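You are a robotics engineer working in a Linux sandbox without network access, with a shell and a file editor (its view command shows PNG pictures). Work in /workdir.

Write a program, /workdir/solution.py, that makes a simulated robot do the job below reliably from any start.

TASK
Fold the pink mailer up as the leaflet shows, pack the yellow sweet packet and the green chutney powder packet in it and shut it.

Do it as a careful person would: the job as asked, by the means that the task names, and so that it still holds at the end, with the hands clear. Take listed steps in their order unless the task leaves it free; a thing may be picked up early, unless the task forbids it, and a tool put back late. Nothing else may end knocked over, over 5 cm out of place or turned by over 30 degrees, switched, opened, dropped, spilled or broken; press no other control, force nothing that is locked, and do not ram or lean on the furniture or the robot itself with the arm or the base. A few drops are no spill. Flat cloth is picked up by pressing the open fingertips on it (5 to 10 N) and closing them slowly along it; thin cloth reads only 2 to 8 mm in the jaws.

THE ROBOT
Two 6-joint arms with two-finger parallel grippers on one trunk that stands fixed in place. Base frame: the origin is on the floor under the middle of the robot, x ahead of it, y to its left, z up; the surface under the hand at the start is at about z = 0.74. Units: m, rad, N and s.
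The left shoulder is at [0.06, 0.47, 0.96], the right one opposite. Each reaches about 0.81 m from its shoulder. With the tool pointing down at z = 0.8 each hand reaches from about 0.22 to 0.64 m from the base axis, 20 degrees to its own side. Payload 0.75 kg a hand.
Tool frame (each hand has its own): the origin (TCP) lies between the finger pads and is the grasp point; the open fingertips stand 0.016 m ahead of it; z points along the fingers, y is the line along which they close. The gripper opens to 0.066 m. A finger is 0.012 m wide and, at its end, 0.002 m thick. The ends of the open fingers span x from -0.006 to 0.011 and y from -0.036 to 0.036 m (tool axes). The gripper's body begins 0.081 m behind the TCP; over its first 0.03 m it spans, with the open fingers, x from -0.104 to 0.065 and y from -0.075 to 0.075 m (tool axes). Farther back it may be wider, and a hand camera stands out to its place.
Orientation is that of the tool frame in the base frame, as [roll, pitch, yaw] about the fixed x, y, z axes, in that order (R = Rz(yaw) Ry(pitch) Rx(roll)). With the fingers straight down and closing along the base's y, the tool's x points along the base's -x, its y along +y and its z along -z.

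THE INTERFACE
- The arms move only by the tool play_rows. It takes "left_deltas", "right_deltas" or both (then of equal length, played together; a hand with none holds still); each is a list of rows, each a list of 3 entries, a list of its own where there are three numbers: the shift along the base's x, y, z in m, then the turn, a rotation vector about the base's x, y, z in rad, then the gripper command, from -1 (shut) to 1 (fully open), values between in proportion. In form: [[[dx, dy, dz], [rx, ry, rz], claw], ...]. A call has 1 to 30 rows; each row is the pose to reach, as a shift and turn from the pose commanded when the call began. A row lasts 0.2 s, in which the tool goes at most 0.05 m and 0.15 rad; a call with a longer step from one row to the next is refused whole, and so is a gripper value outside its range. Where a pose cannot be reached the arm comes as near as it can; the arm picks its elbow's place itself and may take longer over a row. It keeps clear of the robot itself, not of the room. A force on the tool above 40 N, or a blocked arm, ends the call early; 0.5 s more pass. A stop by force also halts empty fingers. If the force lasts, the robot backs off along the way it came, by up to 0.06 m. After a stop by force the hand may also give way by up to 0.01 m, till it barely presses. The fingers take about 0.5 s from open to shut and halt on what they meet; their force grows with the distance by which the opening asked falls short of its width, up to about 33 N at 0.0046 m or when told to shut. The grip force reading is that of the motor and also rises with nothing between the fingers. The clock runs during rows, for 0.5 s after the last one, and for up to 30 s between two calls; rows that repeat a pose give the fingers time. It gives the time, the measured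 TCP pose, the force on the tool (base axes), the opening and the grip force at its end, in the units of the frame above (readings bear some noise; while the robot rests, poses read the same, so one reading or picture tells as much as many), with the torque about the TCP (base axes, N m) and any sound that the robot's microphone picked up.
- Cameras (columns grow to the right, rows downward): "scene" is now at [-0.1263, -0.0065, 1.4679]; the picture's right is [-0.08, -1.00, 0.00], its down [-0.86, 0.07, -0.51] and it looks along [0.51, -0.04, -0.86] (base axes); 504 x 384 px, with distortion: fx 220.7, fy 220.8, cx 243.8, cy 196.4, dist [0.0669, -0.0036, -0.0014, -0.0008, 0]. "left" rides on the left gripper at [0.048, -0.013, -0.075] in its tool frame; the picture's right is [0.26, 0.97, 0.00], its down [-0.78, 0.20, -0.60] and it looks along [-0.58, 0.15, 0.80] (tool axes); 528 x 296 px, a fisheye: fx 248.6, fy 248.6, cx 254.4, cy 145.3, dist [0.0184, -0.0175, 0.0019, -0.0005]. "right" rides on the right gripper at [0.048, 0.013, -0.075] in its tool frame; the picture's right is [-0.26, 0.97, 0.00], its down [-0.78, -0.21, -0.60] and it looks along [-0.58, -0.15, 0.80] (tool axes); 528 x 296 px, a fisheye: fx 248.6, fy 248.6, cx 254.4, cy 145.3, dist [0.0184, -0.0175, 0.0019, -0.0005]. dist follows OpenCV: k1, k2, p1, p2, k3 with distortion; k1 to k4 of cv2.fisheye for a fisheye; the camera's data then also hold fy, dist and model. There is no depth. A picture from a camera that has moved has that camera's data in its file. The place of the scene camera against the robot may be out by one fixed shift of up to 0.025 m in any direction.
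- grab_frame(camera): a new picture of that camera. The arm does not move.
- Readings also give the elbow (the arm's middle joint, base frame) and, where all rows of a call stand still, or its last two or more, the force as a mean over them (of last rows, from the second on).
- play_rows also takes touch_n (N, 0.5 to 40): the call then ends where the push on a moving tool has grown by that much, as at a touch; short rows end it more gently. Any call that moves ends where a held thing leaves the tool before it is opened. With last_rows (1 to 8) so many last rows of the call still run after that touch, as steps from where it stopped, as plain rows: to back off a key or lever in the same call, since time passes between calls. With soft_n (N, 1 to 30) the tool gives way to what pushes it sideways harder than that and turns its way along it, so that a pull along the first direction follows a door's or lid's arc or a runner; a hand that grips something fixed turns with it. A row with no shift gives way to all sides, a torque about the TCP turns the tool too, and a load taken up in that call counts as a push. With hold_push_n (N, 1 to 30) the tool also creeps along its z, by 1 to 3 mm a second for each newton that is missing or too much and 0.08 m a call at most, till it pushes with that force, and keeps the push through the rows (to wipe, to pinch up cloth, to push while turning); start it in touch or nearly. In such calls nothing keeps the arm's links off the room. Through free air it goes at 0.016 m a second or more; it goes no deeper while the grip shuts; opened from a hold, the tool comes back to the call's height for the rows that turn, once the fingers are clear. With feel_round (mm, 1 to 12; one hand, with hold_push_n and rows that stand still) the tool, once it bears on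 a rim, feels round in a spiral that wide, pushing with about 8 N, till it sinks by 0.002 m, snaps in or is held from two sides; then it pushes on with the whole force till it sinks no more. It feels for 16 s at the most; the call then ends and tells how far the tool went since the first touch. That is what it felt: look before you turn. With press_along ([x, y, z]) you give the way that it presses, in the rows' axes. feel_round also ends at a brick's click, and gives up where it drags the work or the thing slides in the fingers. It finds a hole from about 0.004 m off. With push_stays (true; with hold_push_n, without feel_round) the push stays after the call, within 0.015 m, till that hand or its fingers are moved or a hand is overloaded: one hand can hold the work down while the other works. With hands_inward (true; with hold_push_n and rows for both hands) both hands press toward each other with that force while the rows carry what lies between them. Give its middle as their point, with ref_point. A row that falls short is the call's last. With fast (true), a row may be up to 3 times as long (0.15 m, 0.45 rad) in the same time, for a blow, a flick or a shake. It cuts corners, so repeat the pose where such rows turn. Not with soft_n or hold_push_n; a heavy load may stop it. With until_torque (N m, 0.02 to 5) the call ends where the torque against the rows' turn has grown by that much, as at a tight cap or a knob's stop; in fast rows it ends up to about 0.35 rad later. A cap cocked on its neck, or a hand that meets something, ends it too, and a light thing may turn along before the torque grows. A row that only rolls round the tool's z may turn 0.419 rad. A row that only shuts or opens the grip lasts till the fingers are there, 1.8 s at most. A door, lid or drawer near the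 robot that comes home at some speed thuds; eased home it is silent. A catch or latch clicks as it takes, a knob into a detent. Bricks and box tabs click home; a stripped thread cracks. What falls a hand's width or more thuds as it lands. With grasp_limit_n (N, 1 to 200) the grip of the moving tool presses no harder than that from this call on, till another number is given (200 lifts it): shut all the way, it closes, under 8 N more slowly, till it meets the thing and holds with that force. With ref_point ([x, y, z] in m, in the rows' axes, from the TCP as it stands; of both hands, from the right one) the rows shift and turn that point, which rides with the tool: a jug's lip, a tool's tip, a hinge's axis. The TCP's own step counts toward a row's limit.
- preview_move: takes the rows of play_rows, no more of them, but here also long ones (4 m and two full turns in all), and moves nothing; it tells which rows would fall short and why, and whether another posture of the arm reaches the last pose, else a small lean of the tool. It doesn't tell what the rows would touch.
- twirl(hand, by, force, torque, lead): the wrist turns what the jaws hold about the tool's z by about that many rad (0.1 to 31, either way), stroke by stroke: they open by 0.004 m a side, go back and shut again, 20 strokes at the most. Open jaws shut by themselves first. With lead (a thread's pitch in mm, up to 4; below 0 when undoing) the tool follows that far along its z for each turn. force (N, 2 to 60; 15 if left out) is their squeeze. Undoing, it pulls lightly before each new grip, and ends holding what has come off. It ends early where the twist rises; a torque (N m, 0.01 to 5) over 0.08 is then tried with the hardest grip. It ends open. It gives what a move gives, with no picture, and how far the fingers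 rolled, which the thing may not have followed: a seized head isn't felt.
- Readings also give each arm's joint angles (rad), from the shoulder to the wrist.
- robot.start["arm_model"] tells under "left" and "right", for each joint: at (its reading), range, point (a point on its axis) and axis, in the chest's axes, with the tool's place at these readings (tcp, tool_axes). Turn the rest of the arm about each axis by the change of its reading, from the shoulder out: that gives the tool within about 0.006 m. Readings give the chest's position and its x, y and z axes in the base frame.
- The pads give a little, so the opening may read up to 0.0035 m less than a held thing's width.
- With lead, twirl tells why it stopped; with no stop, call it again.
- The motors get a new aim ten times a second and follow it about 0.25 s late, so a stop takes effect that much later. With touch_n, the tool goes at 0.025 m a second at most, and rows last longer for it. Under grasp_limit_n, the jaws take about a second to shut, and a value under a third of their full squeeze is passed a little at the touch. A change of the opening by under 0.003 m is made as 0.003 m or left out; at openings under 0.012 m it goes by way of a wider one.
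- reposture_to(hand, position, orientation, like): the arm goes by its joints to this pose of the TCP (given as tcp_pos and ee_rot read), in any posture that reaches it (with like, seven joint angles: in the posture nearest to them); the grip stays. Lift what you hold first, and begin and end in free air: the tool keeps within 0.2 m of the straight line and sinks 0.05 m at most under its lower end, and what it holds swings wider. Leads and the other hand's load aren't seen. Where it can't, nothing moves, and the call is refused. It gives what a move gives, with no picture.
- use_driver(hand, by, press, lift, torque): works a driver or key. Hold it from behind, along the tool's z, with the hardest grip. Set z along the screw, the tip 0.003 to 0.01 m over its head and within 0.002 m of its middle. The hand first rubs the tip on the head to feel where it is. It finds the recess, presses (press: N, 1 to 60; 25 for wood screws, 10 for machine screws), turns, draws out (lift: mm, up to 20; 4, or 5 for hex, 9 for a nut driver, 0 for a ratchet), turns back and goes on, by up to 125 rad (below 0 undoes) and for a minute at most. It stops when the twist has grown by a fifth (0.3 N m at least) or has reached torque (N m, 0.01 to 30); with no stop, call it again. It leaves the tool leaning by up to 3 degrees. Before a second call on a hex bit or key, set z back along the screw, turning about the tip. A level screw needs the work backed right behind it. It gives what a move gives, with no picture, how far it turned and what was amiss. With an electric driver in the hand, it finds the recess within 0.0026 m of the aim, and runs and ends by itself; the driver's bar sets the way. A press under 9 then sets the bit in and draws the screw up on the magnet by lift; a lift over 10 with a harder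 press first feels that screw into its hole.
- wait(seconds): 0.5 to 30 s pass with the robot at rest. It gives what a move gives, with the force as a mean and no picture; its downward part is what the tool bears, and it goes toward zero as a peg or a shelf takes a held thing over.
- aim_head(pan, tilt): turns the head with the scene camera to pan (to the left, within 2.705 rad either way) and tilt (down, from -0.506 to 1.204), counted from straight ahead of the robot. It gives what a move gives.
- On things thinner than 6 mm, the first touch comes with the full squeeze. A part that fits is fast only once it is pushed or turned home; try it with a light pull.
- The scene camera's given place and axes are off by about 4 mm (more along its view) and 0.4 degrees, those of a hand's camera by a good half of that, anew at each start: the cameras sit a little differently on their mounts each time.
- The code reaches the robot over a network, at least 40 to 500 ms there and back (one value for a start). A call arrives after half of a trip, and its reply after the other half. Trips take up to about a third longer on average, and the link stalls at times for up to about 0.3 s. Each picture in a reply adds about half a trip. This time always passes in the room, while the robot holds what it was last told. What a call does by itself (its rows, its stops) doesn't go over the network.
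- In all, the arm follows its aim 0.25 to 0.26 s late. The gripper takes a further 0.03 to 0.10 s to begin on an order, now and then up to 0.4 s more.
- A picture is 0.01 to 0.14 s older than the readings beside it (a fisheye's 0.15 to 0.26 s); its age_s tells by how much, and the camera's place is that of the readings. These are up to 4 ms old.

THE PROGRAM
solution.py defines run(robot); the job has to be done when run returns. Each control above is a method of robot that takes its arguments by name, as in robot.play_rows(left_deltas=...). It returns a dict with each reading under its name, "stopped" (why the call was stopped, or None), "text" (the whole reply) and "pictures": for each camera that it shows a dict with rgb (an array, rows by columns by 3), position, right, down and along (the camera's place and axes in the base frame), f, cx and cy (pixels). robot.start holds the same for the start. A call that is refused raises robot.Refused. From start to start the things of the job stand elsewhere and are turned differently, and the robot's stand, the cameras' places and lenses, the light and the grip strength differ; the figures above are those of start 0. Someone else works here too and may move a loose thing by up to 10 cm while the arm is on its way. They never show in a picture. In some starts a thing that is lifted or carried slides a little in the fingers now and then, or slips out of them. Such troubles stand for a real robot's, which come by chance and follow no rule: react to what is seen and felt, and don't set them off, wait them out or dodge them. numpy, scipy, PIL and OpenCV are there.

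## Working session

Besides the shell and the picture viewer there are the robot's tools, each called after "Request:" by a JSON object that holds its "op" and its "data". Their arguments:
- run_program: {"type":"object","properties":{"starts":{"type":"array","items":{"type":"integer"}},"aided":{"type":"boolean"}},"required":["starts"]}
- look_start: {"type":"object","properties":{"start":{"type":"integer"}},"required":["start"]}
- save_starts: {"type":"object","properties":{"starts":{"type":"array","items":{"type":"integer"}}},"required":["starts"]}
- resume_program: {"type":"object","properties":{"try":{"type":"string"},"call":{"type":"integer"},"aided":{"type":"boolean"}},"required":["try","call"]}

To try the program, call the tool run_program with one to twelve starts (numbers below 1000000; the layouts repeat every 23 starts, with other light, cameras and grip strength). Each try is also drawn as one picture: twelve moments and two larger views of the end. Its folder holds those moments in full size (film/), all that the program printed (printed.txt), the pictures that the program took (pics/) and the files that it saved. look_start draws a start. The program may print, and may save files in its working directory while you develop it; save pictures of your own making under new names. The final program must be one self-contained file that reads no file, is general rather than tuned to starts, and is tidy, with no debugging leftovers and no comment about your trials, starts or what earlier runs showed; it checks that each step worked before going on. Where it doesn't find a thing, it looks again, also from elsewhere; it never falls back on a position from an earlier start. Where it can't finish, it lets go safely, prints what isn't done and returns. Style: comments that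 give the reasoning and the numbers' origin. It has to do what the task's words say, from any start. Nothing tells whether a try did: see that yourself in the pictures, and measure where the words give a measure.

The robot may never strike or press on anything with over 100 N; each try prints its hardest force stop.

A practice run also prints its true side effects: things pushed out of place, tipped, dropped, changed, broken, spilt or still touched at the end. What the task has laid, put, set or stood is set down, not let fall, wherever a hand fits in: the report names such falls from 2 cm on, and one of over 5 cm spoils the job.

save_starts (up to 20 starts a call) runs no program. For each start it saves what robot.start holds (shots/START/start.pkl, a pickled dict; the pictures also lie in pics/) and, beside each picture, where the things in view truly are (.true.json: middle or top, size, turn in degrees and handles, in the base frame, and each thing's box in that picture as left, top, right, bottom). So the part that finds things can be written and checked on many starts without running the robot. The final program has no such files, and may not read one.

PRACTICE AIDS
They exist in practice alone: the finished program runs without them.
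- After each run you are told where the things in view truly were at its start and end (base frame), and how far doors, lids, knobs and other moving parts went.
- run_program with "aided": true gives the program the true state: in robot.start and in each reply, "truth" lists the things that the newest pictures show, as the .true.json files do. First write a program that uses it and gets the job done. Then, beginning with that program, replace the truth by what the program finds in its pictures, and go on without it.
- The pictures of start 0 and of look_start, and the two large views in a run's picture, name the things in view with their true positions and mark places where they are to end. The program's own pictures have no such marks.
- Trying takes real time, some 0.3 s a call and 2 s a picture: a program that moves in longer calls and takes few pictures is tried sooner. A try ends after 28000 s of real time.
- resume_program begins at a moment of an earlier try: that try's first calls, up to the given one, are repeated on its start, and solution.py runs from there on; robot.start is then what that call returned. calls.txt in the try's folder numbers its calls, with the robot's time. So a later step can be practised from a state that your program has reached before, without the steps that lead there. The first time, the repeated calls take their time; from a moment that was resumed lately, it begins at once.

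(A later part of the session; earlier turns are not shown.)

```bash
cd /workdir && cat src/f_job.py src/g_setup.py
```

```text
# ------------------------------------------------------------------------------------ shared moves

# The mailer is folded with its middle this far ahead: nearer, the hands would meet the robot's
# platform at the front wall; farther, they would not get behind the back wall.
WORK_X = 390
HOLD = 20  # N: the holding fingertip's push; with less the blank spins round it


def require(condition, trouble):
    if not condition:
        raise Setback(trouble)


def polar(outward, radius, angle):
    """A vector that is raised from a level direction by an angle."""
    return radius * (cos(angle) * outward + sin(angle) * UP)


def touch(face, u, v, R, push=0, off=0):
    """A goal for the shut fingertips (12 by 4 mm) against the outside of a folded panel, or `off` it."""
    inward = face.R[:, 2]
    return tip(face([u, v, -off - abs(inward @ R) @ [6, 2, 0]]), R, force=push * inward)


def lookout(s):
    """Where a hand waits between steps: clear of the card in any state, its camera on the mailer."""
    return tip([-10, s * 215, 150], lean(s, 35, 5, 90), OPEN)


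class Job(Hands):
    """The hands, together with what is known of the table, the mailer and the packets."""

    def __init__(self, robot):
        super().__init__(robot)
        self.place = None  # of the mailer
        self.angles = {}  # of the creases that have left the table
        self.packets, self.seen_at, self.parking = {}, {}, {}  # by the hand that looks after each packet
        self.work_y = self.leaflet_x = None
        self.latched = set()  # the sides whose tabs have clicked

    def set_place(self, place):
        self.place, self.frame = np.array(place, float), on_table(place)

    def refine(self, views):
        """Fit the mailer's place and creases to some views."""
        names = list(self.angles)

        def model(x):
            return card_faces(x[:3], dict(zip(names, x[3:])))

        guess = np.r_[self.place, list(self.angles.values())]
        x, _ = fit(views, model, guess, [15, 15, 5] + [8] * len(names), (25, 18, 12, 8, 5, 3, 3))
        self.set_place(x[:3])
        self.angles = dict(zip(names, x[3:]))

    def recheck_creases(self, views):
        """Try each crease at all angles, in case it is not even near the one expected."""
        def cost(change):
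            faces = card_faces(self.place, self.angles | change)
            return sum(view.misfit(faces)[0] for view in views)

        for _ in range(4):
            # The smallest panel, an ear, accounts for 350 px or more; noise for 50 at most.
            enough = cost({}) - 150
            changes = [{name: angle} for name in CREASES for angle in range(-30 if "ear" in name else 0, 91, 15)]
            best = min(changes, key=cost) if enough > 0 else {}
            if cost(best) > enough:
                return
            self.angles.update(best)
            self.refine(views)

    def look(self, *sides):
        """Measure the mailer with the head's camera and those of some hands."""
        views = [self.eyes.view(s) for s in (*sides, 0)]
        head = views[-1]
        self.refine(views)
        if head.share_on_wood(card_faces(self.place, self.angles)) > 0.05:
            # Either a panel is not as expected, or somebody has moved the whole mailer.
            before = self.place
            self.set_place(head.search_card(self.angles))
            self.refine(views)
            require(len(sides) == 2 or norm(self.place - before) < 8, "the mailer has been moved")
        if len(sides) == 2:
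            self.recheck_creases(views)
        return views

    def inspect(self, expected):
        """Take both hands to their lookouts and measure the mailer, given the angles that a step should leave."""
        self.angles.update(expected)
        self.fly({s: [lookout(s)] for s in SIDES})
        self.wait(0.5)  # the fisheyes' pictures lag
        return self.look(*SIDES)

    def angle(self, name, s=0):
        return self.angles.get(sided(s, name) if s else name, 0)

    def step_aside(self):
        """Take the arms out of the head's view of the table."""
        goals = {s: tip([300, s * 400, 250], lean(s, 0, 0, 60), OPEN) for s in SIDES}
        self.fly({s: [goal._replace(pose=self.frame.inverse() @ goal.pose)] for s, goal in goals.items()})

    def locate(self, packet, *at_hand):
        """A packet's place, from the first view that shows most of it, or else from the best one."""
        def views():
            yield from at_hand
            yield self.eyes.view()
            self.step_aside()
            yield from (self.eyes.view(s) for s in (0, *SIDES))
            self.fly({s: [lookout(s)] for s in SIDES})
            yield from (self.eyes.view(s) for s in (0, *SIDES))

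        best = None, 0
        for view in views():
            best = max(best, view.find_packet(packet), key=lambda sighting: sighting[1])
            if best[1] > 0.7:
                break
        require(best[1], f"the {packet.colour} packet is nowhere to be seen")
        return best[0]

    def withdraw(self):
        """Let go and take both hands back to their lookouts, wherever a step has left them."""
        self.relax()
        if self.place is None:
            return
        self.set_place(self.place)
        for s, arm in self.arms.items():
            if norm(self.here(s).pose.p - lookout(s).pose.p) > 30:
                gap = min(OPEN, arm.width + 8)
                back = -70 * self.here(s).pose.R[:, 2]
                up = max(0, 130 - (self.fingertip(s) + back)[2]) * UP
                self.move({s: [self.here(s, shift, gap=gap)._replace(rows=3) for shift in (ZERO, back, back + up)]},
                          step=15, grasp_limit_n=200)
                self.fly({s: [lookout(s)]})

    def hold(self, s, u, v, R):
        """Pin the card to the table with the shut fingertips, and see how far that has shifted it."""
        self.move({s: [tip([u, v, 14], R)]}, rest=0)
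        self.move({s: [tip([u, v, 2], R), tip([u, v, 2], R, force=-HOLD * UP)]}, step=5)
        self.look()

    def lift_off(self, s, height):
        """The path on which a hand stops pushing and rises."""
        return [self.here(s), self.here(s, height * UP)]

    def scoop(self, s, u, crease, length, top, push):
        """Bend up a flat panel that points to side s, so that a finger fits under it afterwards.

        A fingertip is too blunt to get under flat card. It pushes on the cut edge, toward the crease,
        and lifts it by friction. The other hand holds the blank and pushes the opposite way.
        """
        R, outward, hinge = lean(s, 15), s * V, np.array([u, s * crease, 0])
        edge = hinge + length * outward
        self.move({s: [tip(edge + 5 * outward + 14 * UP, R, OPEN, s)]}, rest=0)
        for depth in (3, 6):
            self.move({s: [tip(edge + 5 * outward - depth * UP, R, OPEN, s)]}, step=4)
            landed = self.fingertip(s, s) - edge
            if landed[2] > 1 - depth:
                break
        # The arm sticks while its tip is on the table, so the jaw's own motor brings the tip to the edge.
        gap = min(OPEN, OPEN - 2 * (landed @ outward + 1.5) / cos(15))
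        self.move({s: [tip(edge - 1.5 * outward + (landed[2] - 1.5) * UP, R, gap, s, -push * outward, rows=4)],
                   -s: [self.here(-s, force=push * outward - HOLD * UP)]}, rest=2)
        angles = np.linspace(5, top, int(top / 7) + 1)
        self.move({s: [tip(hinge + polar(outward, length - 1.5, a), R, gap, s,
                           polar(outward, -push, a) + polar(outward, 2, a + 90), rows=2) for a in angles],
                   -s: [self.here(-s, force=push * cos(a) * outward - HOLD * UP) for a in angles]}, step=4, rest=4)
        self.move({s: [tip(hinge + polar(outward, length + 3, top - 8), R, gap, s, rows=3)],
                   -s: [self.here(-s, force=-HOLD * UP)]})


# ------------------------------------------------------------------------------------ getting ready

TABLE_FRICTION = 0.3
PARKING_X = WORK_X + 200  # the hands work close to the table up to 150 mm beyond the mailer's middle

# Views of the blank for the calibration: the point (u, |v|) looked at, the fingertips' distance from it,
# and the tool's tilt, back and roll. They span the postures in which the hands work.
HIGH_VIEWS = ((10, 150, 150, 35, 5, 90), (60, 140, 130, 15, -5, 160), (150, 130, 130, 15, 0, 20))
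LOW_VIEWS = ((20, 170, 110, 55, 10, 70), (170, 110, 110, 50, 0, 0), (-10, 160, 90, 15, 0, 0),
             (0, 200, 90, 0, -8, -100), (130, 130, 80, 10, -10, 100), (-60, 120, 90, 30, 0, 150))


def survey(job):
    """Find the blank and the room on the table, with the arms out of the head's view."""
    job.step_aside()
    view = job.eyes.view()
    place, _ = fit([view], lambda x: card_faces(x, {}), view.search_card({}), [20, 20, 10], (20, 14, 8, 5, 3))
    against, agreeing = view.misfit(card_faces(place, {}))
    require(against < 0.05 * agreeing, "the flat mailer is not in view")
    job.set_place(place)
    calibrate(job, HIGH_VIEWS)

    view.pose = job.eyes.camera(0, None, reported_pose(view.picture), job.eyes.head_error)
    bare = view.bare_table()
    xs, ys = TOP_CELLS[:, 0, 0], TOP_CELLS[0, :, 1]
    # As near the robot's middle as the table allows: a fingertip has to land beside each side flap.
    job.work_y = np.clip(0, ys[bare[0]].min() + 270, ys[bare[0]].max() - 270)
    job.leaflet_x = xs[0] + 4 * np.percentile(bare[:, abs(ys - job.work_y) < 100].sum(axis=0), 10)
    free = bare & ~sample(view.masks["pink"], view.project(TOP_CELLS))
    room = 4 * cv2.distanceTransform(free.astype(np.uint8), cv2.DIST_L2, 5)[abs(xs - PARKING_X) < 40].min(axis=0)
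    for s in SIDES:
        merit = np.minimum(room, 60) - 0.2 * abs(s * (ys - job.work_y) - 280)
        job.parking[s] = np.array([PARKING_X, ys[merit.argmax()], 0])
    found = sorted(((job.locate(packet, view), packet) for packet in PACKETS), key=lambda pair: -pair[0][1])
    for s, (place, packet) in zip(SIDES, found):
        job.packets[s], job.seen_at[s] = packet, place


def calibrate(job, views):
    """Show the blank to the cameras and solve for the errors of both arms, which are some degrees a joint."""
    good = dict.fromkeys(SIDES, 0)
    job.frame = on_table([np.clip(job.place[0], 310, 340), job.place[1] / 2, 0])  # within both arms' reach
    for u, v, distance, *posture in views:
        # In the tool's axes, the camera has its best view along (-0.33, 0, 0.94), past the fingertips.
        job.fly({s: [tip([u, s * v, 0] - distance * lean(s, *posture) @ [-0.33, 0, 0.94], lean(s, *posture), OPEN)]
                 for s in SIDES})
        job.wait(0.5)  # the fisheye's picture lags
        for s in SIDES:
            good[s] += job.eyes.sight_blank(s, job.place)
    job.fly({s: [lookout(s)] for s in SIDES})
    require(job.eyes.sight_blank(0, job.place) and min(good.values()) > len(views) / 2, "the blank's outline is unclear")
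    job.set_place(job.eyes.calibrate(job.place))


def drag(job, goal, R):
    """Slide the blank toward a place with a fingertip on each side flap: they grip it better than the table does."""
    def spot(s, place, height=2):
        u = np.clip(330 - job.place[0] + s * 140 * sin(job.place[2]), -15, 45)  # off the platform, yet in reach
        return on_table(place)([u, s * 140, height])

    def pulling(s, before, after):
        way = spot(s, after) - spot(s, before)
        return tip(spot(s, after), R(s), force=7 * (TABLE_FRICTION * way / (norm(way) + 1) - UP))

    job.frame = Pose()
    job.fly({s: [tip(spot(s, job.place, height), R(s)) for height in (110, 30)] for s in SIDES})
    job.look()
    job.frame = Pose()
    job.move({s: [tip(spot(s, job.place, 14), R(s))] for s in SIDES}, rest=0)
    job.move({s: [tip(spot(s, job.place), R(s)), pulling(s, job.place, job.place)] for s in SIDES}, step=5)
    # Away from the leaflet first, so that the lid does not swing into it.
    places = [job.place] + [(min(x, goal[0]), y, yaw) for x, y, yaw in np.linspace(job.place, goal, 5)]
    job.move({s: [pulling(s, *stage) for stage in zip(places, places[1:])] for s in SIDES}, step=10)
    for arm in job.arms.values():
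        arm.aim = arm.read  # the arms trail; left to catch up, they would flick the card
    job.move({s: job.lift_off(s, 40) for s in SIDES}, rest=0)
    job.set_place(goal)
    job.inspect({})


def bring(job, x, R):
    """Drag the blank till it faces the robot at x."""
    goal = np.array([x, job.work_y, 0])
    for _ in range(3):
        if (abs(job.place - goal) > [7, 12, 2.5]).any():
            drag(job, goal, R)
    require((abs(job.place - goal) < [12, 20, 5]).all(), "the blank does not follow the fingers")


def square_up(job):
    """Turn the blank to face the robot, 25 mm short of the leaflet, and calibrate finely there."""
    bring(job, min(330, job.leaflet_x - 310), lambda s: lean(s, 15, 8, 25))
    calibrate(job, LOW_VIEWS)


def move_up(job):
    bring(job, WORK_X, lambda s: lean(s, 25, 0, 90))


def keep_in_reach(job):
    """Each fold shifts the mailer a little; bring it back before that adds up."""
    if (abs(job.place - [WORK_X, job.work_y, 0]) > [11, 20, 4.5]).any():
        move_up(job)
```

```bash
cd /workdir && cat src/h_packets.py src/i_body.py
```

```text
# ------------------------------------------------------------------------------------ the packets

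GRIP = 5  # N: carries a packet and leaves no dent
PLATFORM_X, PLATFORM_TOP = 180, 93  # the robot's platform overhangs the table
GRIPPER_CORNERS = np.array([[x, s * y, z] for s in SIDES for x, y, z in (
    (-29, 57, -45), (29, 57, -45), (-25, 75, -81), (20, 75, -81), (64, 25, -74), (-110, 25, -97))])


def over(place, slant, height, gap):
    """A goal for jaws astride a packet at a place; `slant` is the wrist's lean across and along the packet."""
    R = turn(UP, place[2]) @ lean(1, *slant, 180)
    return tip([*place[:2], height + OPEN / 2 * abs(R[2, 1])], R, gap)


def ease(job, s, goals):
    """How well an arm can follow goals in the world frame; below 0 it cannot."""
    arm = job.arms[s]
    corners = np.vstack([goal.pose(GRIPPER_CORNERS) for goal in goals])
    platform = np.maximum(corners[:, 0] - PLATFORM_X, corners[:, 2] - PLATFORM_TOP).min()
    jump = abs(np.diff([arm.joints(goal.pose) for goal in goals], axis=0)).max()
    return min(*[arm.room(goal.pose) for goal in goals], (platform - 5) / 50, 2 - jump)


def hover(place, slant):
    """From here the hand's camera sees the whole of a packet."""
    return over([*on_table(place)(25 * U)[:2], place[2]], slant, 75, OPEN)


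def pick(job, s, place, slant):
    """Grip a packet that was seen at a place, after a close look; returns where the jaws took it."""
    packet = job.packets[s]
    job.fly({s: [over(place, slant, 115, OPEN), hover(place, slant)]})
    job.wait(0.5)
    seen, shown = job.eyes.view(s).find_packet(packet)
    require(shown > 0.7, f"the {packet.colour} packet has gone")
    change = seen - place
    change[2] = (change[2] + 90) % 180 - 90
    require(norm(change) < 25, f"the {packet.colour} packet has moved")
    place = place + change
    job.move({s: [over(place, slant, packet.height + 8, OPEN)]}, rest=2)
    # A last look at the half of the top that the camera still sees: someone may have moved it meanwhile.
    view = job.eyes.view(s)
    top = grid(np.linspace(-0.4, 0, 9) * packet.length, np.linspace(-0.4, 0.4, 9) * packet.width, packet.height)
    covered = sample(grow(view.masks[packet.colour], 4), view.project(on_table(place)(top)))
    require(covered.mean() > 0.9, f"the {packet.colour} packet has moved")
    job.move({s: [over(place, slant, 4.5, OPEN)]}, step=12)
    job.move({s: [over(place, slant, 4.5, 0)]}, rest=6, grasp_limit_n=GRIP)
    require_held(job, s)
    return place


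def require_held(job, s):
    packet = job.packets[s]
    require(abs(job.arms[s].width - packet.width) < 8, f"the {packet.colour} packet is not in the jaws")


def let_go(job, s, gap):
    job.arms[s].gap = job.arms[s].width
    job.move({s: [job.here(s, gap=gap)._replace(rows=2)]}, rest=3)
    job.move({s: [job.here(s, 35 * UP)]}, step=15, rest=0, grasp_limit_n=200)


def park(job, s):
    """Carry a packet, just above the table, to its corner beside the leaflet."""
    def route(start, end, slant):
        corner = np.array([start[0], s * max(s * start[1], s * end[1]), start[2]])  # round the mailer, not over it
        return [over(place, slant, 18, 0) for place in (start, *np.linspace(corner, end, 7))]

    def merit(start, end, slant):
        return min(0.3, ease(job, s, [hover(start, slant), over(start, slant, 4, 0), *route(start, end, slant)]))

    job.frame = Pose()
    seen, spot = job.seen_at[s], job.parking[s]
    slants = [(across, along) for across in (0, -8, 8) for along in (0, -12, 12, -24, 24)]
    plans = [(seen + [0, 0, half], spot + [0, 0, end], slant) for slant in slants for half in (0, 180)
             for end in range(-360, 361, 180) if abs(seen[2] + half - end) <= 180]
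    start, end, slant = max(plans, key=lambda plan: merit(*plan) - np.abs(plan[2]) @ [0.012, 0.002])
    require(merit(start, end, slant) > 0, f"the {job.packets[s].colour} packet is out of reach")
    job.move({s: route(pick(job, s, start, slant), end, slant)}, step=20)
    require_held(job, s)
    job.move({s: [over(end, slant, 4, 0)]}, step=6)
    let_go(job, s, OPEN)
    job.seen_at[s] = spot
    job.fly({s: [over(end, slant, 130, OPEN)]})
    job.set_place(job.place)
    job.fly({s: [lookout(s)]})


def clear_way(job):
    """Park the packets that lie where the card or the hands will pass."""
    for s, packet in job.packets.items():
        corners = on_table(job.seen_at[s])(rim(rectangle(-1, 1, -1, 1), 9) * [packet.length / 2, packet.width / 2, 0])
        if corners[:, 0].min() < WORK_X + 140 or (s * (corners[:, 1] - job.work_y)).min() < 165:
            park(job, s)


def pack(job, s):
    """Lay a packet in its half of the box, against the back wall, so that the flap finds room in front of it."""
    packet, slant = job.packets[s], (0, -15)
    job.frame = Pose()
    start = max((job.seen_at[s] + [0, 0, half] for half in (0, 180)),
                key=lambda place: ease(job, s, [hover(place, slant), over(place, slant, 4, 0)]))
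    job.move({s: [over(pick(job, s, start, slant), slant, 40, 0)]}, step=15)
    require_held(job, s)
    job.set_place(job.place)
    job.fly({s: [over([u, s * v, 0], slant, w, 0) for u, v, w in ((160, 245, 40), (-25, 235, 50), (-25, 170, 85))]})
    job.look()
    job.move({s: [over([-5, s * 29, 0], slant, 85, 0)]})
    require_held(job, s)
    u = WALL_U - packet.length / 2
    job.move({s: [over([at, s * 29, 0], slant, height, 0) for at, height in ((0, 75), (0, 12), (u, 10), (u, 6.5))]},
             step=12)
    let_go(job, s, packet.width + 4)
    job.move({s: [over([-5, s * 29, 0], slant, 90, packet.width + 4), over([-15, s * 150, 0], slant, 120, OPEN)]},
             step=20, rest=0)
    job.inspect({})
    del job.packets[s]


# ------------------------------------------------------------------------------------ the box's body

# A crease that is held at an angle for 10 s springs back to 0.6 of it. From there it can be opened by
# about 16 degrees and stays where it is left. So a wall that is to stand upright is bent to 153 degrees.
OVERBEND = 153
SETTING_TIME = 11


def fork(s, angle, radius, v, pitch=0, dip=0, gap=OPEN, push=0, follow=180):
    """A goal for open jaws that come from the side, the lower fingertip behind the back wall or the lid.

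    `radius` counts from the back wall's crease. The tool turns with the wall up to the angle `follow`;
    it points toward the crease by `pitch` and toward the card's outside by `dip`.
    """
    wall = panel("back wall", angle)
    R = panel("back wall", min(angle, follow)).R @ turn(U, s * dip) @ swung(s, pitch, 90, 0)
    return tip(wall([WALL_U + radius, s * v, 0 if angle else 3.5]), R, gap, s, push * wall.R[:, 2])


def lift_lid(job, s):
    """Get a finger under the lid by way of its wing, and bend the back wall so far that both stay in the air."""
    if job.angle("wing", s) + job.angle("back wall") < 7:
        holder = lean(-s, 25, -10, 170)
        job.fly({-s: [tip([170, -s * 45, 70], holder)], s: [tip([180, s * 140, 70], lean(s, 15), OPEN, s)]})
        job.hold(-s, 170, -s * 45, holder)
        job.scoop(s, 180, WING_V, 53.3, top=34, push=4.5)
    holder = lean(-s, 15, 4, 150)
    job.move({s: [tip([178, s * 145, 25], lean(s, 35), OPEN, s), tip([178, s * 145, 8], lean(s, 61), OPEN, s)],
              -s: [job.here(-s, 25 * UP), tip([-15, -s * 20, 30], holder)]}, rest=0)
    job.hold(-s, -15, -s * 20, holder)
    job.move({s: [fork(s, *at) for at in ((0, 121, 140, 0, 29), (0, 121, 112, 0, 29), (8, 121, 105, 0, 24),
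                                          (16, 119, 92, 0, 17), (24, 114, 75, 5, 12))]}, step=8)
    raising = [fork(s, *at, 10) for at in ((36, 104, 62, 12), (55, 92, 62, 18), (72, 88, 66, 22), (85, 88, 66, 22))]
    job.move({s: raising}, step=12)
    job.wait(7)
    job.move({s: [*raising[-2::-1], fork(s, 36, 125, 165, 18, 10)]}, step=20)
    job.move({-s: job.lift_off(-s, 50)}, rest=0)
    job.inspect({"back wall": 43, "lid": 0, "flap": 0, sided(s, "wing"): 12, sided(-s, "wing"): 0,
                 "left back ear": 0, "right back ear": 0})
    require(job.angle("back wall") > 30, "the lid has not stayed up")


def start_front_wall(job, s):
    """Get a finger under the front wall by way of its ear, and bend it enough to leave a gap below its edge."""
    def under(angle, v, dip, force=ZERO):
        point = [-WALL_U, s * v, CARD / 2] + polar(-U, 44, max(angle, 2.5))  # on the table, the tip would jam
        return tip(point, turn(V, 0.85 * angle) @ lean(s, 90 - dip), OPEN, s, force)

    holder = lean(-s, 37, 3, -150)
    job.fly({-s: [tip([-42, -s * 12, 60], holder)], s: [tip([-82, s * 143, 70], lean(s, 15), OPEN, s)]})
    job.hold(-s, -42, -s * 12, holder)
    if job.angle("front ear", s) + job.angle("front wall") < 7:
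        job.scoop(s, -82, EAR_V, 50.3, top=34, push=4.2)
    job.move({s: [tip([-100, s * 148, 25], lean(s, 35), OPEN, s), tip([-100, s * 148, 8], lean(s, 61), OPEN, s),
                  under(0, 144, 29)]}, rest=0)
    job.move({s: [under(0, 95, 29)]}, step=8)
    job.move({s: [under(8, 92, 27, 3 * UP), under(20, 91, 23, 3.5 * UP + U), under(32, 91, 20, 3.2 * UP + 1.8 * U)]},
             step=6)
    job.wait(4)
    job.move({s: [under(20, 91, 23), under(10, 94, 27), under(6, 150, 28)]}, step=15, rest=0)
    job.move({s: [tip([-96, s * 160, 70], lean(s, 30), OPEN, s)], -s: [job.here(-s, 25 * UP)]}, rest=0)
    job.angles.update({"front wall": 15, sided(s, "front ear"): 12, sided(-s, "front ear"): 0})


def fold_front_wall(job, s):
    """Hook a finger under the front wall's edge, raise it and overbend it."""
    def behind(angle, push=0, shift=ZERO):
        """Up to 75 degrees the edge rides on the finger's face; beyond, the fingertip pushes on the wall."""
        tilt, gap = np.interp(angle, (37, 80), (0, 22)), np.interp(angle, (33, 110), (50, 22))
        radius, depth = np.interp(angle, (14, 75, 90), (63, 60, 52)), np.interp(angle, (75, 90), (12, 0))
        point = panel("front wall", angle)([-WALL_U - radius, s * 38, 0]) - depth * UP
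        return tip(point + shift, lean(s, tilt, -8, -90), gap, s, polar(-U, push, 90 + max(angle, 50)))

    if job.angle("front wall") < 10:
        start_front_wall(job, s)
    start, holder = min(job.angle("front wall"), 75), lean(-s, 37, 3, -150)
    job.fly({-s: [tip([25, -s * 18, 28], holder)]})
    job.hold(-s, 25, -s * 18, holder)
    job.fly({s: [behind(start, 0, [-9, 0, 46])]})
    job.move({s: [behind(start, 0, [-7, 0, -1])]}, rest=0)
    job.move({s: [behind(start, 1), behind(start + 15, 2.8)]}, step=5)
    job.move({s: [behind(angle, max(3, angle / 31)) for angle in np.arange(start + 30, 126, 15)]}, step=8)
    job.move({s: [behind(angle, angle / 31) for angle in (130, 140, OVERBEND)]}, step=5)
    job.settle(s)
    job.wait(SETTING_TIME)
    job.move({s: [behind(135, 2), behind(110), behind(90), behind(90, 0, -12 * U), behind(90, 0, [-12, 0, 42])]},
             step=12, rest=0)
    job.move({-s: job.lift_off(-s, 75)}, rest=0)
    job.inspect({"front wall": 90, "left front ear": -30, "right front ear": -30})
    require(job.angle("front wall") > 72, "the front wall has not stayed up")


def on_back_wall(s, angle, radius=54, v=72, push=0, off=0):
    """The tool swings as the wall goes over, to keep the gripper's body off the lid."""
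    R = swung(s, *[np.interp(angle, (70, OVERBEND), ends) for ends in ((27, 22), (62, 38), (75, 65))])
    return touch(panel("back wall", angle), WALL_U + radius, s * v, R, push, off)


def on_front_wall(s, angle, radius=55, v=70, push=0, off=0):
    return touch(panel("front wall", angle), -WALL_U - radius, s * v, lean(s, 35, 0, 60), push, off)


def fold_back_wall(job, s):
    """Raise the back wall with open jaws till a fingertip fits behind it, then overbend it with that."""
    keep_in_reach(job)
    holder = lean(-s, 50, 0, 70)  # on the far side flap: the lid sweeps over all of the bottom
    job.fly({-s: [tip([0, -s * 160, 90], holder), tip([0, -s * 142, 40], holder)],
             s: [tip([-30, s * 190, 110], lean(s, 30), OPEN), fork(s, 28, 110, 175, 18, 10, 54)]})
    job.hold(-s, 0, -s * 142, holder)
    job.move({s: [fork(s, *at, 54) for at in ((28, 88, 66, 18, 10), (45, 76, 68, 20, 8), (65, 60, 70, 24, 4),
                                              (90, 56, 72, 25, 0))]}, step=12)
    job.move({s: [fork(s, angle, 56, 72, 25, 0, 54, 2.5, 95) for angle in (105, 120, 130)]}, step=8)
    job.wait(3)
    job.move({s: [*[fork(s, angle, 56, 72, 25, 0, 54, 0, 95) for angle in (110, 90, 75, 62)],
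                  fork(s, 62, 90, 165, 25, 0, 54)]}, step=15, rest=0)
    job.move({s: [on_back_wall(s, 66, 70, 150, off=10), on_back_wall(s, 66, off=6)]}, rest=0)
    job.move({s: [on_back_wall(s, angle, push=(angle - 60) / 20) for angle in (75, 90, 105, 120, 130, 140)]}, step=8)
    job.move({s: [on_back_wall(s, OVERBEND, push=5)]}, step=5)
    job.settle(s)
    job.wait(SETTING_TIME)
    job.move({s: [*[on_back_wall(s, angle, push=max(0, angle - 110) / 15) for angle in (135, 120, 105, 90, 80)],
                  on_back_wall(s, 80, 70, 160, off=8)]}, step=15, rest=0)
    job.move({s: [job.here(s, 60 * UP + 30 * s * V)], -s: job.lift_off(-s, 50)}, rest=0)
    job.inspect({"back wall": 91, "left back ear": -25, "right back ear": -25})
    require(job.angle("back wall") > 72, "the back wall has not stayed up")


def ear_tool(s, end, angle):
    """The tool swings a little as it goes, to keep its body off the platform and off the lid."""
    if end == "back":
        return swung(s, np.interp(angle, (-30, 150), (5, -25)), 54, 8)
    return swung(s, np.interp(angle, (-30, 60), (8, -7)), 57, 81)


def fold_ear(job, s, end):
    """Get the shut fingertips behind an ear, which the wall's folding has bent back, sweep it in and overbend it."""
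    name, wall, outward = sided(s, f"{end} ear"), job.angle(f"{end} wall"), U if end == "back" else -U

    def on_ear(angle, push=0, off=0):
        face = panel(name, wall if angle < 100 else min(wall, 86), angle)
        radius = np.interp(angle, (0, 60), (33, 38))
        return touch(face, (WALL_U + 22) * outward[0], s * (EAR_V + radius), ear_tool(s, end, angle), push, off)

    start = min(job.angle(name), 20)
    edge = panel(name, wall, start)((WALL_U + 25) * outward + s * 138 * V)
    R = ear_tool(s, end, start)
    behind = edge + (14 + 7 * abs(R[0, 0])) * outward  # the fingers are wider than they are thick
    job.move({s: [tip(behind + s * 30 * V + 15 * UP, R), tip(behind + s * 15 * V, R)]}, rest=0)
    job.move({s: [tip(behind - s * 16 * V, R)]}, step=10)
    job.move({s: [on_ear(angle, 1.4) for angle in np.linspace(start, 90, 7)]}, step=7)
    # In front, the fingers' taper bends the ear farther than their tips go.
    job.move({s: [on_ear(angle, 1.8) for angle in (105, 120, 135, 156 if end == "back" else 148)]}, step=8)
    job.wait(SETTING_TIME)
    job.move({s: [*[on_ear(angle) for angle in (120, 100, 80, 70)], on_ear(70, off=40)]}, step=15, rest=0)
    job.move({s: [tip([0, s * 170, 60], ear_tool(s, "back", 0))]}, rest=0)
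    job.angles[name] = 88


def fold_ears(job, s):
    """Fold in both ears of one side, and after the last ones set the front wall upright."""
    keep_in_reach(job)
    holder = lean(-s, 18, -4, 160)
    job.fly({-s: [tip([-50, -s * 170, 100], lean(-s, 25, -8, 150)), tip([-20, -s * 25, 95], holder)],
             s: [tip([-40, s * 170, 100], lean(s, 25, 0, 90)), tip([-90, s * 175, 90], ear_tool(s, "front", 0))]})
    job.hold(-s, -14, -s * 20, holder)
    if job.angle("front ear", s) <= 60:
        fold_ear(job, s, "front")
    if job.angle("back ear", s) <= 60 and job.angle("back wall") > 83:
        # The ear of an upright wall would catch on the side flap with its lower edge: lean the wall back.
        R = swung(s, -18, 54, 8)
        job.move({s: [tip([25, s * 125, 50], R), tip([38, s * 76, 40], R)]}, rest=0)
        job.move({s: [tip([59, s * 76, 40], R, force=1.5 * U)]}, step=6)
        job.move({s: [tip([35, s * 76, 42], R), tip([20, s * 130, 55], R), tip([0, s * 170, 60], ear_tool(s, "back", 0))]},
                 rest=0)
        job.angles["back wall"] = 79
    if job.angle("back ear", s) <= 60:
        fold_ear(job, s, "back")
    job.angles.update({"front wall": 78, "back wall": 78})
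    last = job.angle("front ear", -s) > 60
    if last:
        job.move({s: [on_front_wall(s, 72, v=150, off=10), on_front_wall(s, 72, off=4)]}, rest=0)
        job.move({s: [on_front_wall(s, 82, push=0.5), on_front_wall(s, 90.5, push=1.2)]}, step=5, rest=2)
        job.move({s: [on_front_wall(s, 80, off=3), on_front_wall(s, 80, v=150, off=10)]}, rest=0)
        job.angles["front wall"] = 90
    job.move({-s: [*job.lift_off(-s, 75), tip([-35, -s * 60, 110], holder)]}, rest=0)
    job.inspect({})
    require(min(job.angle("front ear", s), job.angle("back ear", s)) > 60, "an ear has not stayed in")
    require(not last or job.angle("front wall") > 83, "the front wall still leans")


def raise_side(job, s):
    """Scoop a side's inner wall, get a finger under it and stand the outer wall up."""
    def under(angle, kink, radius=32, push=0):
        face = panel(sided(s, "inner wall"), angle, kink / 2, kink / 2)
        return tip(face([0, s * (INNER_V + radius), 0]), lean(s, 61), OPEN, s, push * face.R[:, 2])

    holder = lean(-s, 12, 0, 160)
    way_in = [tip([-40, -s * 140, 150], lean(-s, 20, 0, 140)), tip([-20, -s * 22, 135], holder)]
    job.fly({-s: way_in,
             s: [tip([-20, s * 190, 150], lean(s, 20, 0, 60), OPEN, s), tip([0, s * 226, 60], lean(s, 15), OPEN, s)]})
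    job.hold(-s, -5, -s * 22, holder)
    job.scoop(s, 0, 157, EDGE_V - 157, top=60, push=3.5)
    job.move({s: [tip([0, s * v, w], lean(s, tilt), OPEN, s) for v, w, tilt in ((232, 35, 35), (230, 12, 61), (222, 5, 61))]},
             rest=0)
    job.move({s: [under(0, 10)]}, step=8)
    job.move({s: [under(angle, 15 + angle / 8, push=0.7 + angle / 180) for angle in (8, 20, 32, 45, 60, 75, 85, 95)]},
             step=12)
    job.wait(10)
    job.move({s: [under(80, 20), under(60, 15), under(42, 12), under(36, 12, 90)]}, step=20, rest=0)
    job.move({-s: [job.here(-s), *way_in[::-1]]}, rest=0)
    job.inspect({sided(s, "outer wall"): 52, sided(s, "wall top"): 10, sided(s, "inner wall"): 10})
    require(job.angle("outer wall", s) > 35, "the side has not stayed up")


def side_tool(s, tilt):
    return turn(U, -s * tilt) @ lean(s, 0, np.interp(tilt, (12, 33), (-25, 0)))  # upright, it would meet the lid


def rolling(s, outer, top, inner, radius, tilt, push=0, off=0):
    """A goal for the inner fingertip on the inner wall; once that points down, the outer one backs the outer wall."""
    face = panel(sided(s, "inner wall"), outer, top, inner)
    point = face([4, s * (INNER_V + radius), -off])
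    gap = 48 if outer + top + inner < 190 else min(OPEN, (93 - s * point[1]) / cos(tilt))
    return tip(point, side_tool(s, tilt), gap, -s, push * face.R[:, 2])


def astride(s, w, gap, press=0, rows=1, v=EAR_V):
    """A goal for the jaws astride a finished side wall."""
    return tip([4, s * v, w], side_tool(s, 3), gap, force=-press * UP, rows=rows)


def roll(job, sides, *stages, step=6):
    job.move({s: [rolling(s, *stage) for stage in stages] for s in sides}, step=step)


def side_angles(sides, *angles):
    return {sided(s, name): angle for s in sides for name, angle in zip(("outer wall", "wall top", "inner wall"), angles)}


def crease_sides(job):
    """Bend both inner walls over at once, so that the pushes cancel.

    Straight, they would catch on the wings of an upright lid, so this is done while the back wall still leans.
    """
    job.fly({s: [rolling(s, 48, 5, 10, 100, 45, off=45)] for s in SIDES})
    roll(job, SIDES, (45, 5, 10, 18, 50, 0, 12), step=25)
    # The crease at the wall's top has to give most, or the tabs will miss their slots: push close to it.
    roll(job, SIDES, (52, 8, 15, 17, 50), (70, 10, 20, 14, 50, 0.5), (85, 10, 22, 9, 50, 1), (91, 15, 25, 7, 50, 2))
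    roll(job, SIDES, (91, 35, 28, 7, 48, 5), (91, 55, 30, 8, 46, 5), (91, 75, 30, 10, 44, 4.5), (91, 88, 30, 12, 43, 4))
    job.wait(8)
    roll(job, SIDES, (90, 50, 28, 9, 46), (70, 38, 26, 9, 50), (45, 38, 26, 9, 50, 0, 8), step=12)
    job.move({s: [rolling(s, 48, 5, 10, 100, 45, off=45)] for s in SIDES}, rest=0)
    job.inspect(side_angles(SIDES, 52, 40, 28))
    for s in SIDES:
        require(job.angle("wall top", s) + job.angle("inner wall", s) > 45, "an inner wall has not stayed bent")


def right_back_wall(job, s):
    """Set the back wall upright: while it leans, its ears stand so high that the sides cannot close over them."""
    holder = lean(-s, 5, -10, 165)
    way_in = [tip([-40, -s * 140, 150], lean(-s, 20, 0, 140)), tip([-3, -s * 8, 135], holder)]
    way_round = [tip([0, s * 200, 70], lean(s, 48, 0, 70)), on_back_wall(s, 72, v=175, off=8)]
    job.fly({-s: way_in, s: way_round})
    job.hold(-s, -3, -s * 8, holder)
    job.move({s: [on_back_wall(s, 72, off=4)]})
    job.move({s: [on_back_wall(s, 82, push=0.5), on_back_wall(s, 88, push=0.8)]}, step=5, rest=2)
    job.settle(s)
    job.move({s: [on_back_wall(s, 76, off=3), *way_round[::-1]]}, rest=0)
    job.move({-s: [job.here(-s), *way_in[::-1]]}, rest=0)
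    job.inspect({"back wall": 88})
    require(job.angle("back wall") > 83, "the back wall still leans")


def latch(job, s):
    """A light pinch that slides down the double wall draws its two tabs into their slots, with a click each."""
    before = job.clicks
    for _ in range(3):
        job.move({s: [astride(s, 14, 0)]}, rest=3, grasp_limit_n=7)
        job.move({s: [astride(s, 8, 0, 8, rows=4), astride(s, 8, 0, 8, rows=3), astride(s, 5, 0, 14, rows=4)]}, rest=3)
        job.move({s: [astride(s, 7, 18, rows=4)]}, rest=2)
        if job.clicks - before >= 2:
            job.latched.add(s)
            return
        job.move({s: [astride(s, 14, 18, rows=2)]})


def roll_sides(job):
    """Roll the inner walls down over the ears and click their tabs home."""
    if job.angle("back wall") < 85:
        right_back_wall(job, 1 if job.place[1] > 0 else -1)
    sides = [s for s in SIDES if s not in job.latched]
    job.fly({s: [rolling(s, 48, 5, 10, 100, 45, off=45) if s in sides else astride(s, 95, 26)] for s in SIDES})
    for s in job.latched:
        job.move({s: [astride(s, 14, 26), astride(s, 14, 0)]}, step=12, rest=3)  # this hand only holds the box
    roll(job, sides, (36, 40, 28, 8, 50, 0, 4), step=25)
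    roll(job, sides, (52, 42, 28, 6, 50), (70, 48, 30, 6, 50, 1.5), (85, 52, 30, 7, 48, 3.5), (91, 58, 30, 8, 46, 5))
    roll(job, sides, (91, 75, 30, 10, 44, 4.5), (91, 95, 30, 13, 42, 4))
    job.wait(8)
    rolling_down = (91, 93, 32, 28, 34, 3), (90, 92, 42, 40, 22, 2.5), (90, 90, 55, 50, 12, 2), (90, 88, 68, 53, 6, 2)
    roll(job, sides, *rolling_down)
    job.move({s: [astride(s, 12, 26, rows=2, v=80)] for s in sides}, rest=0)
    job.move({s: [astride(s, 14, 0, rows=3)] for s in sides}, rest=4)
    for s in sides:
        latch(job, s)
    job.angles.update(side_angles(job.latched, 90, 90, 90))
    loose = [s for s in sides if s not in job.latched]
    if loose:
        # Drawn straight up, the fingers would take the box along: let the wall open first.
        roll(job, loose, *[stage[:5] for stage in rolling_down[::-1]], (90, 50, 28, 9, 46), (45, 38, 26, 9, 50), step=12)
        job.angles.update(side_angles(loose, 52, 55, 62))
        raise Setback("the tabs have not clicked")
    # A push on the top takes the tabs all the way down.
    job.move({s: [astride(s, 9, 26), astride(s, 80, 26), astride(s, 80, 0, rows=2, v=84.5), astride(s, 71, 0, v=84.5)]
              for s in SIDES}, step=12, rest=0, grasp_limit_n=200)
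    for s in SIDES:
        job.move({s: [astride(s, 66, 0, 16, v=84.5)]}, rest=4)
    job.move({s: [*job.lift_off(s, 20), tip([-30, s * 130, 130], lean(s, 15, -15, 30))] for s in SIDES}, rest=0)
    job.inspect({})
    require(min(job.angle("outer wall", s) for s in SIDES) > 80, "a side has sprung open")
```

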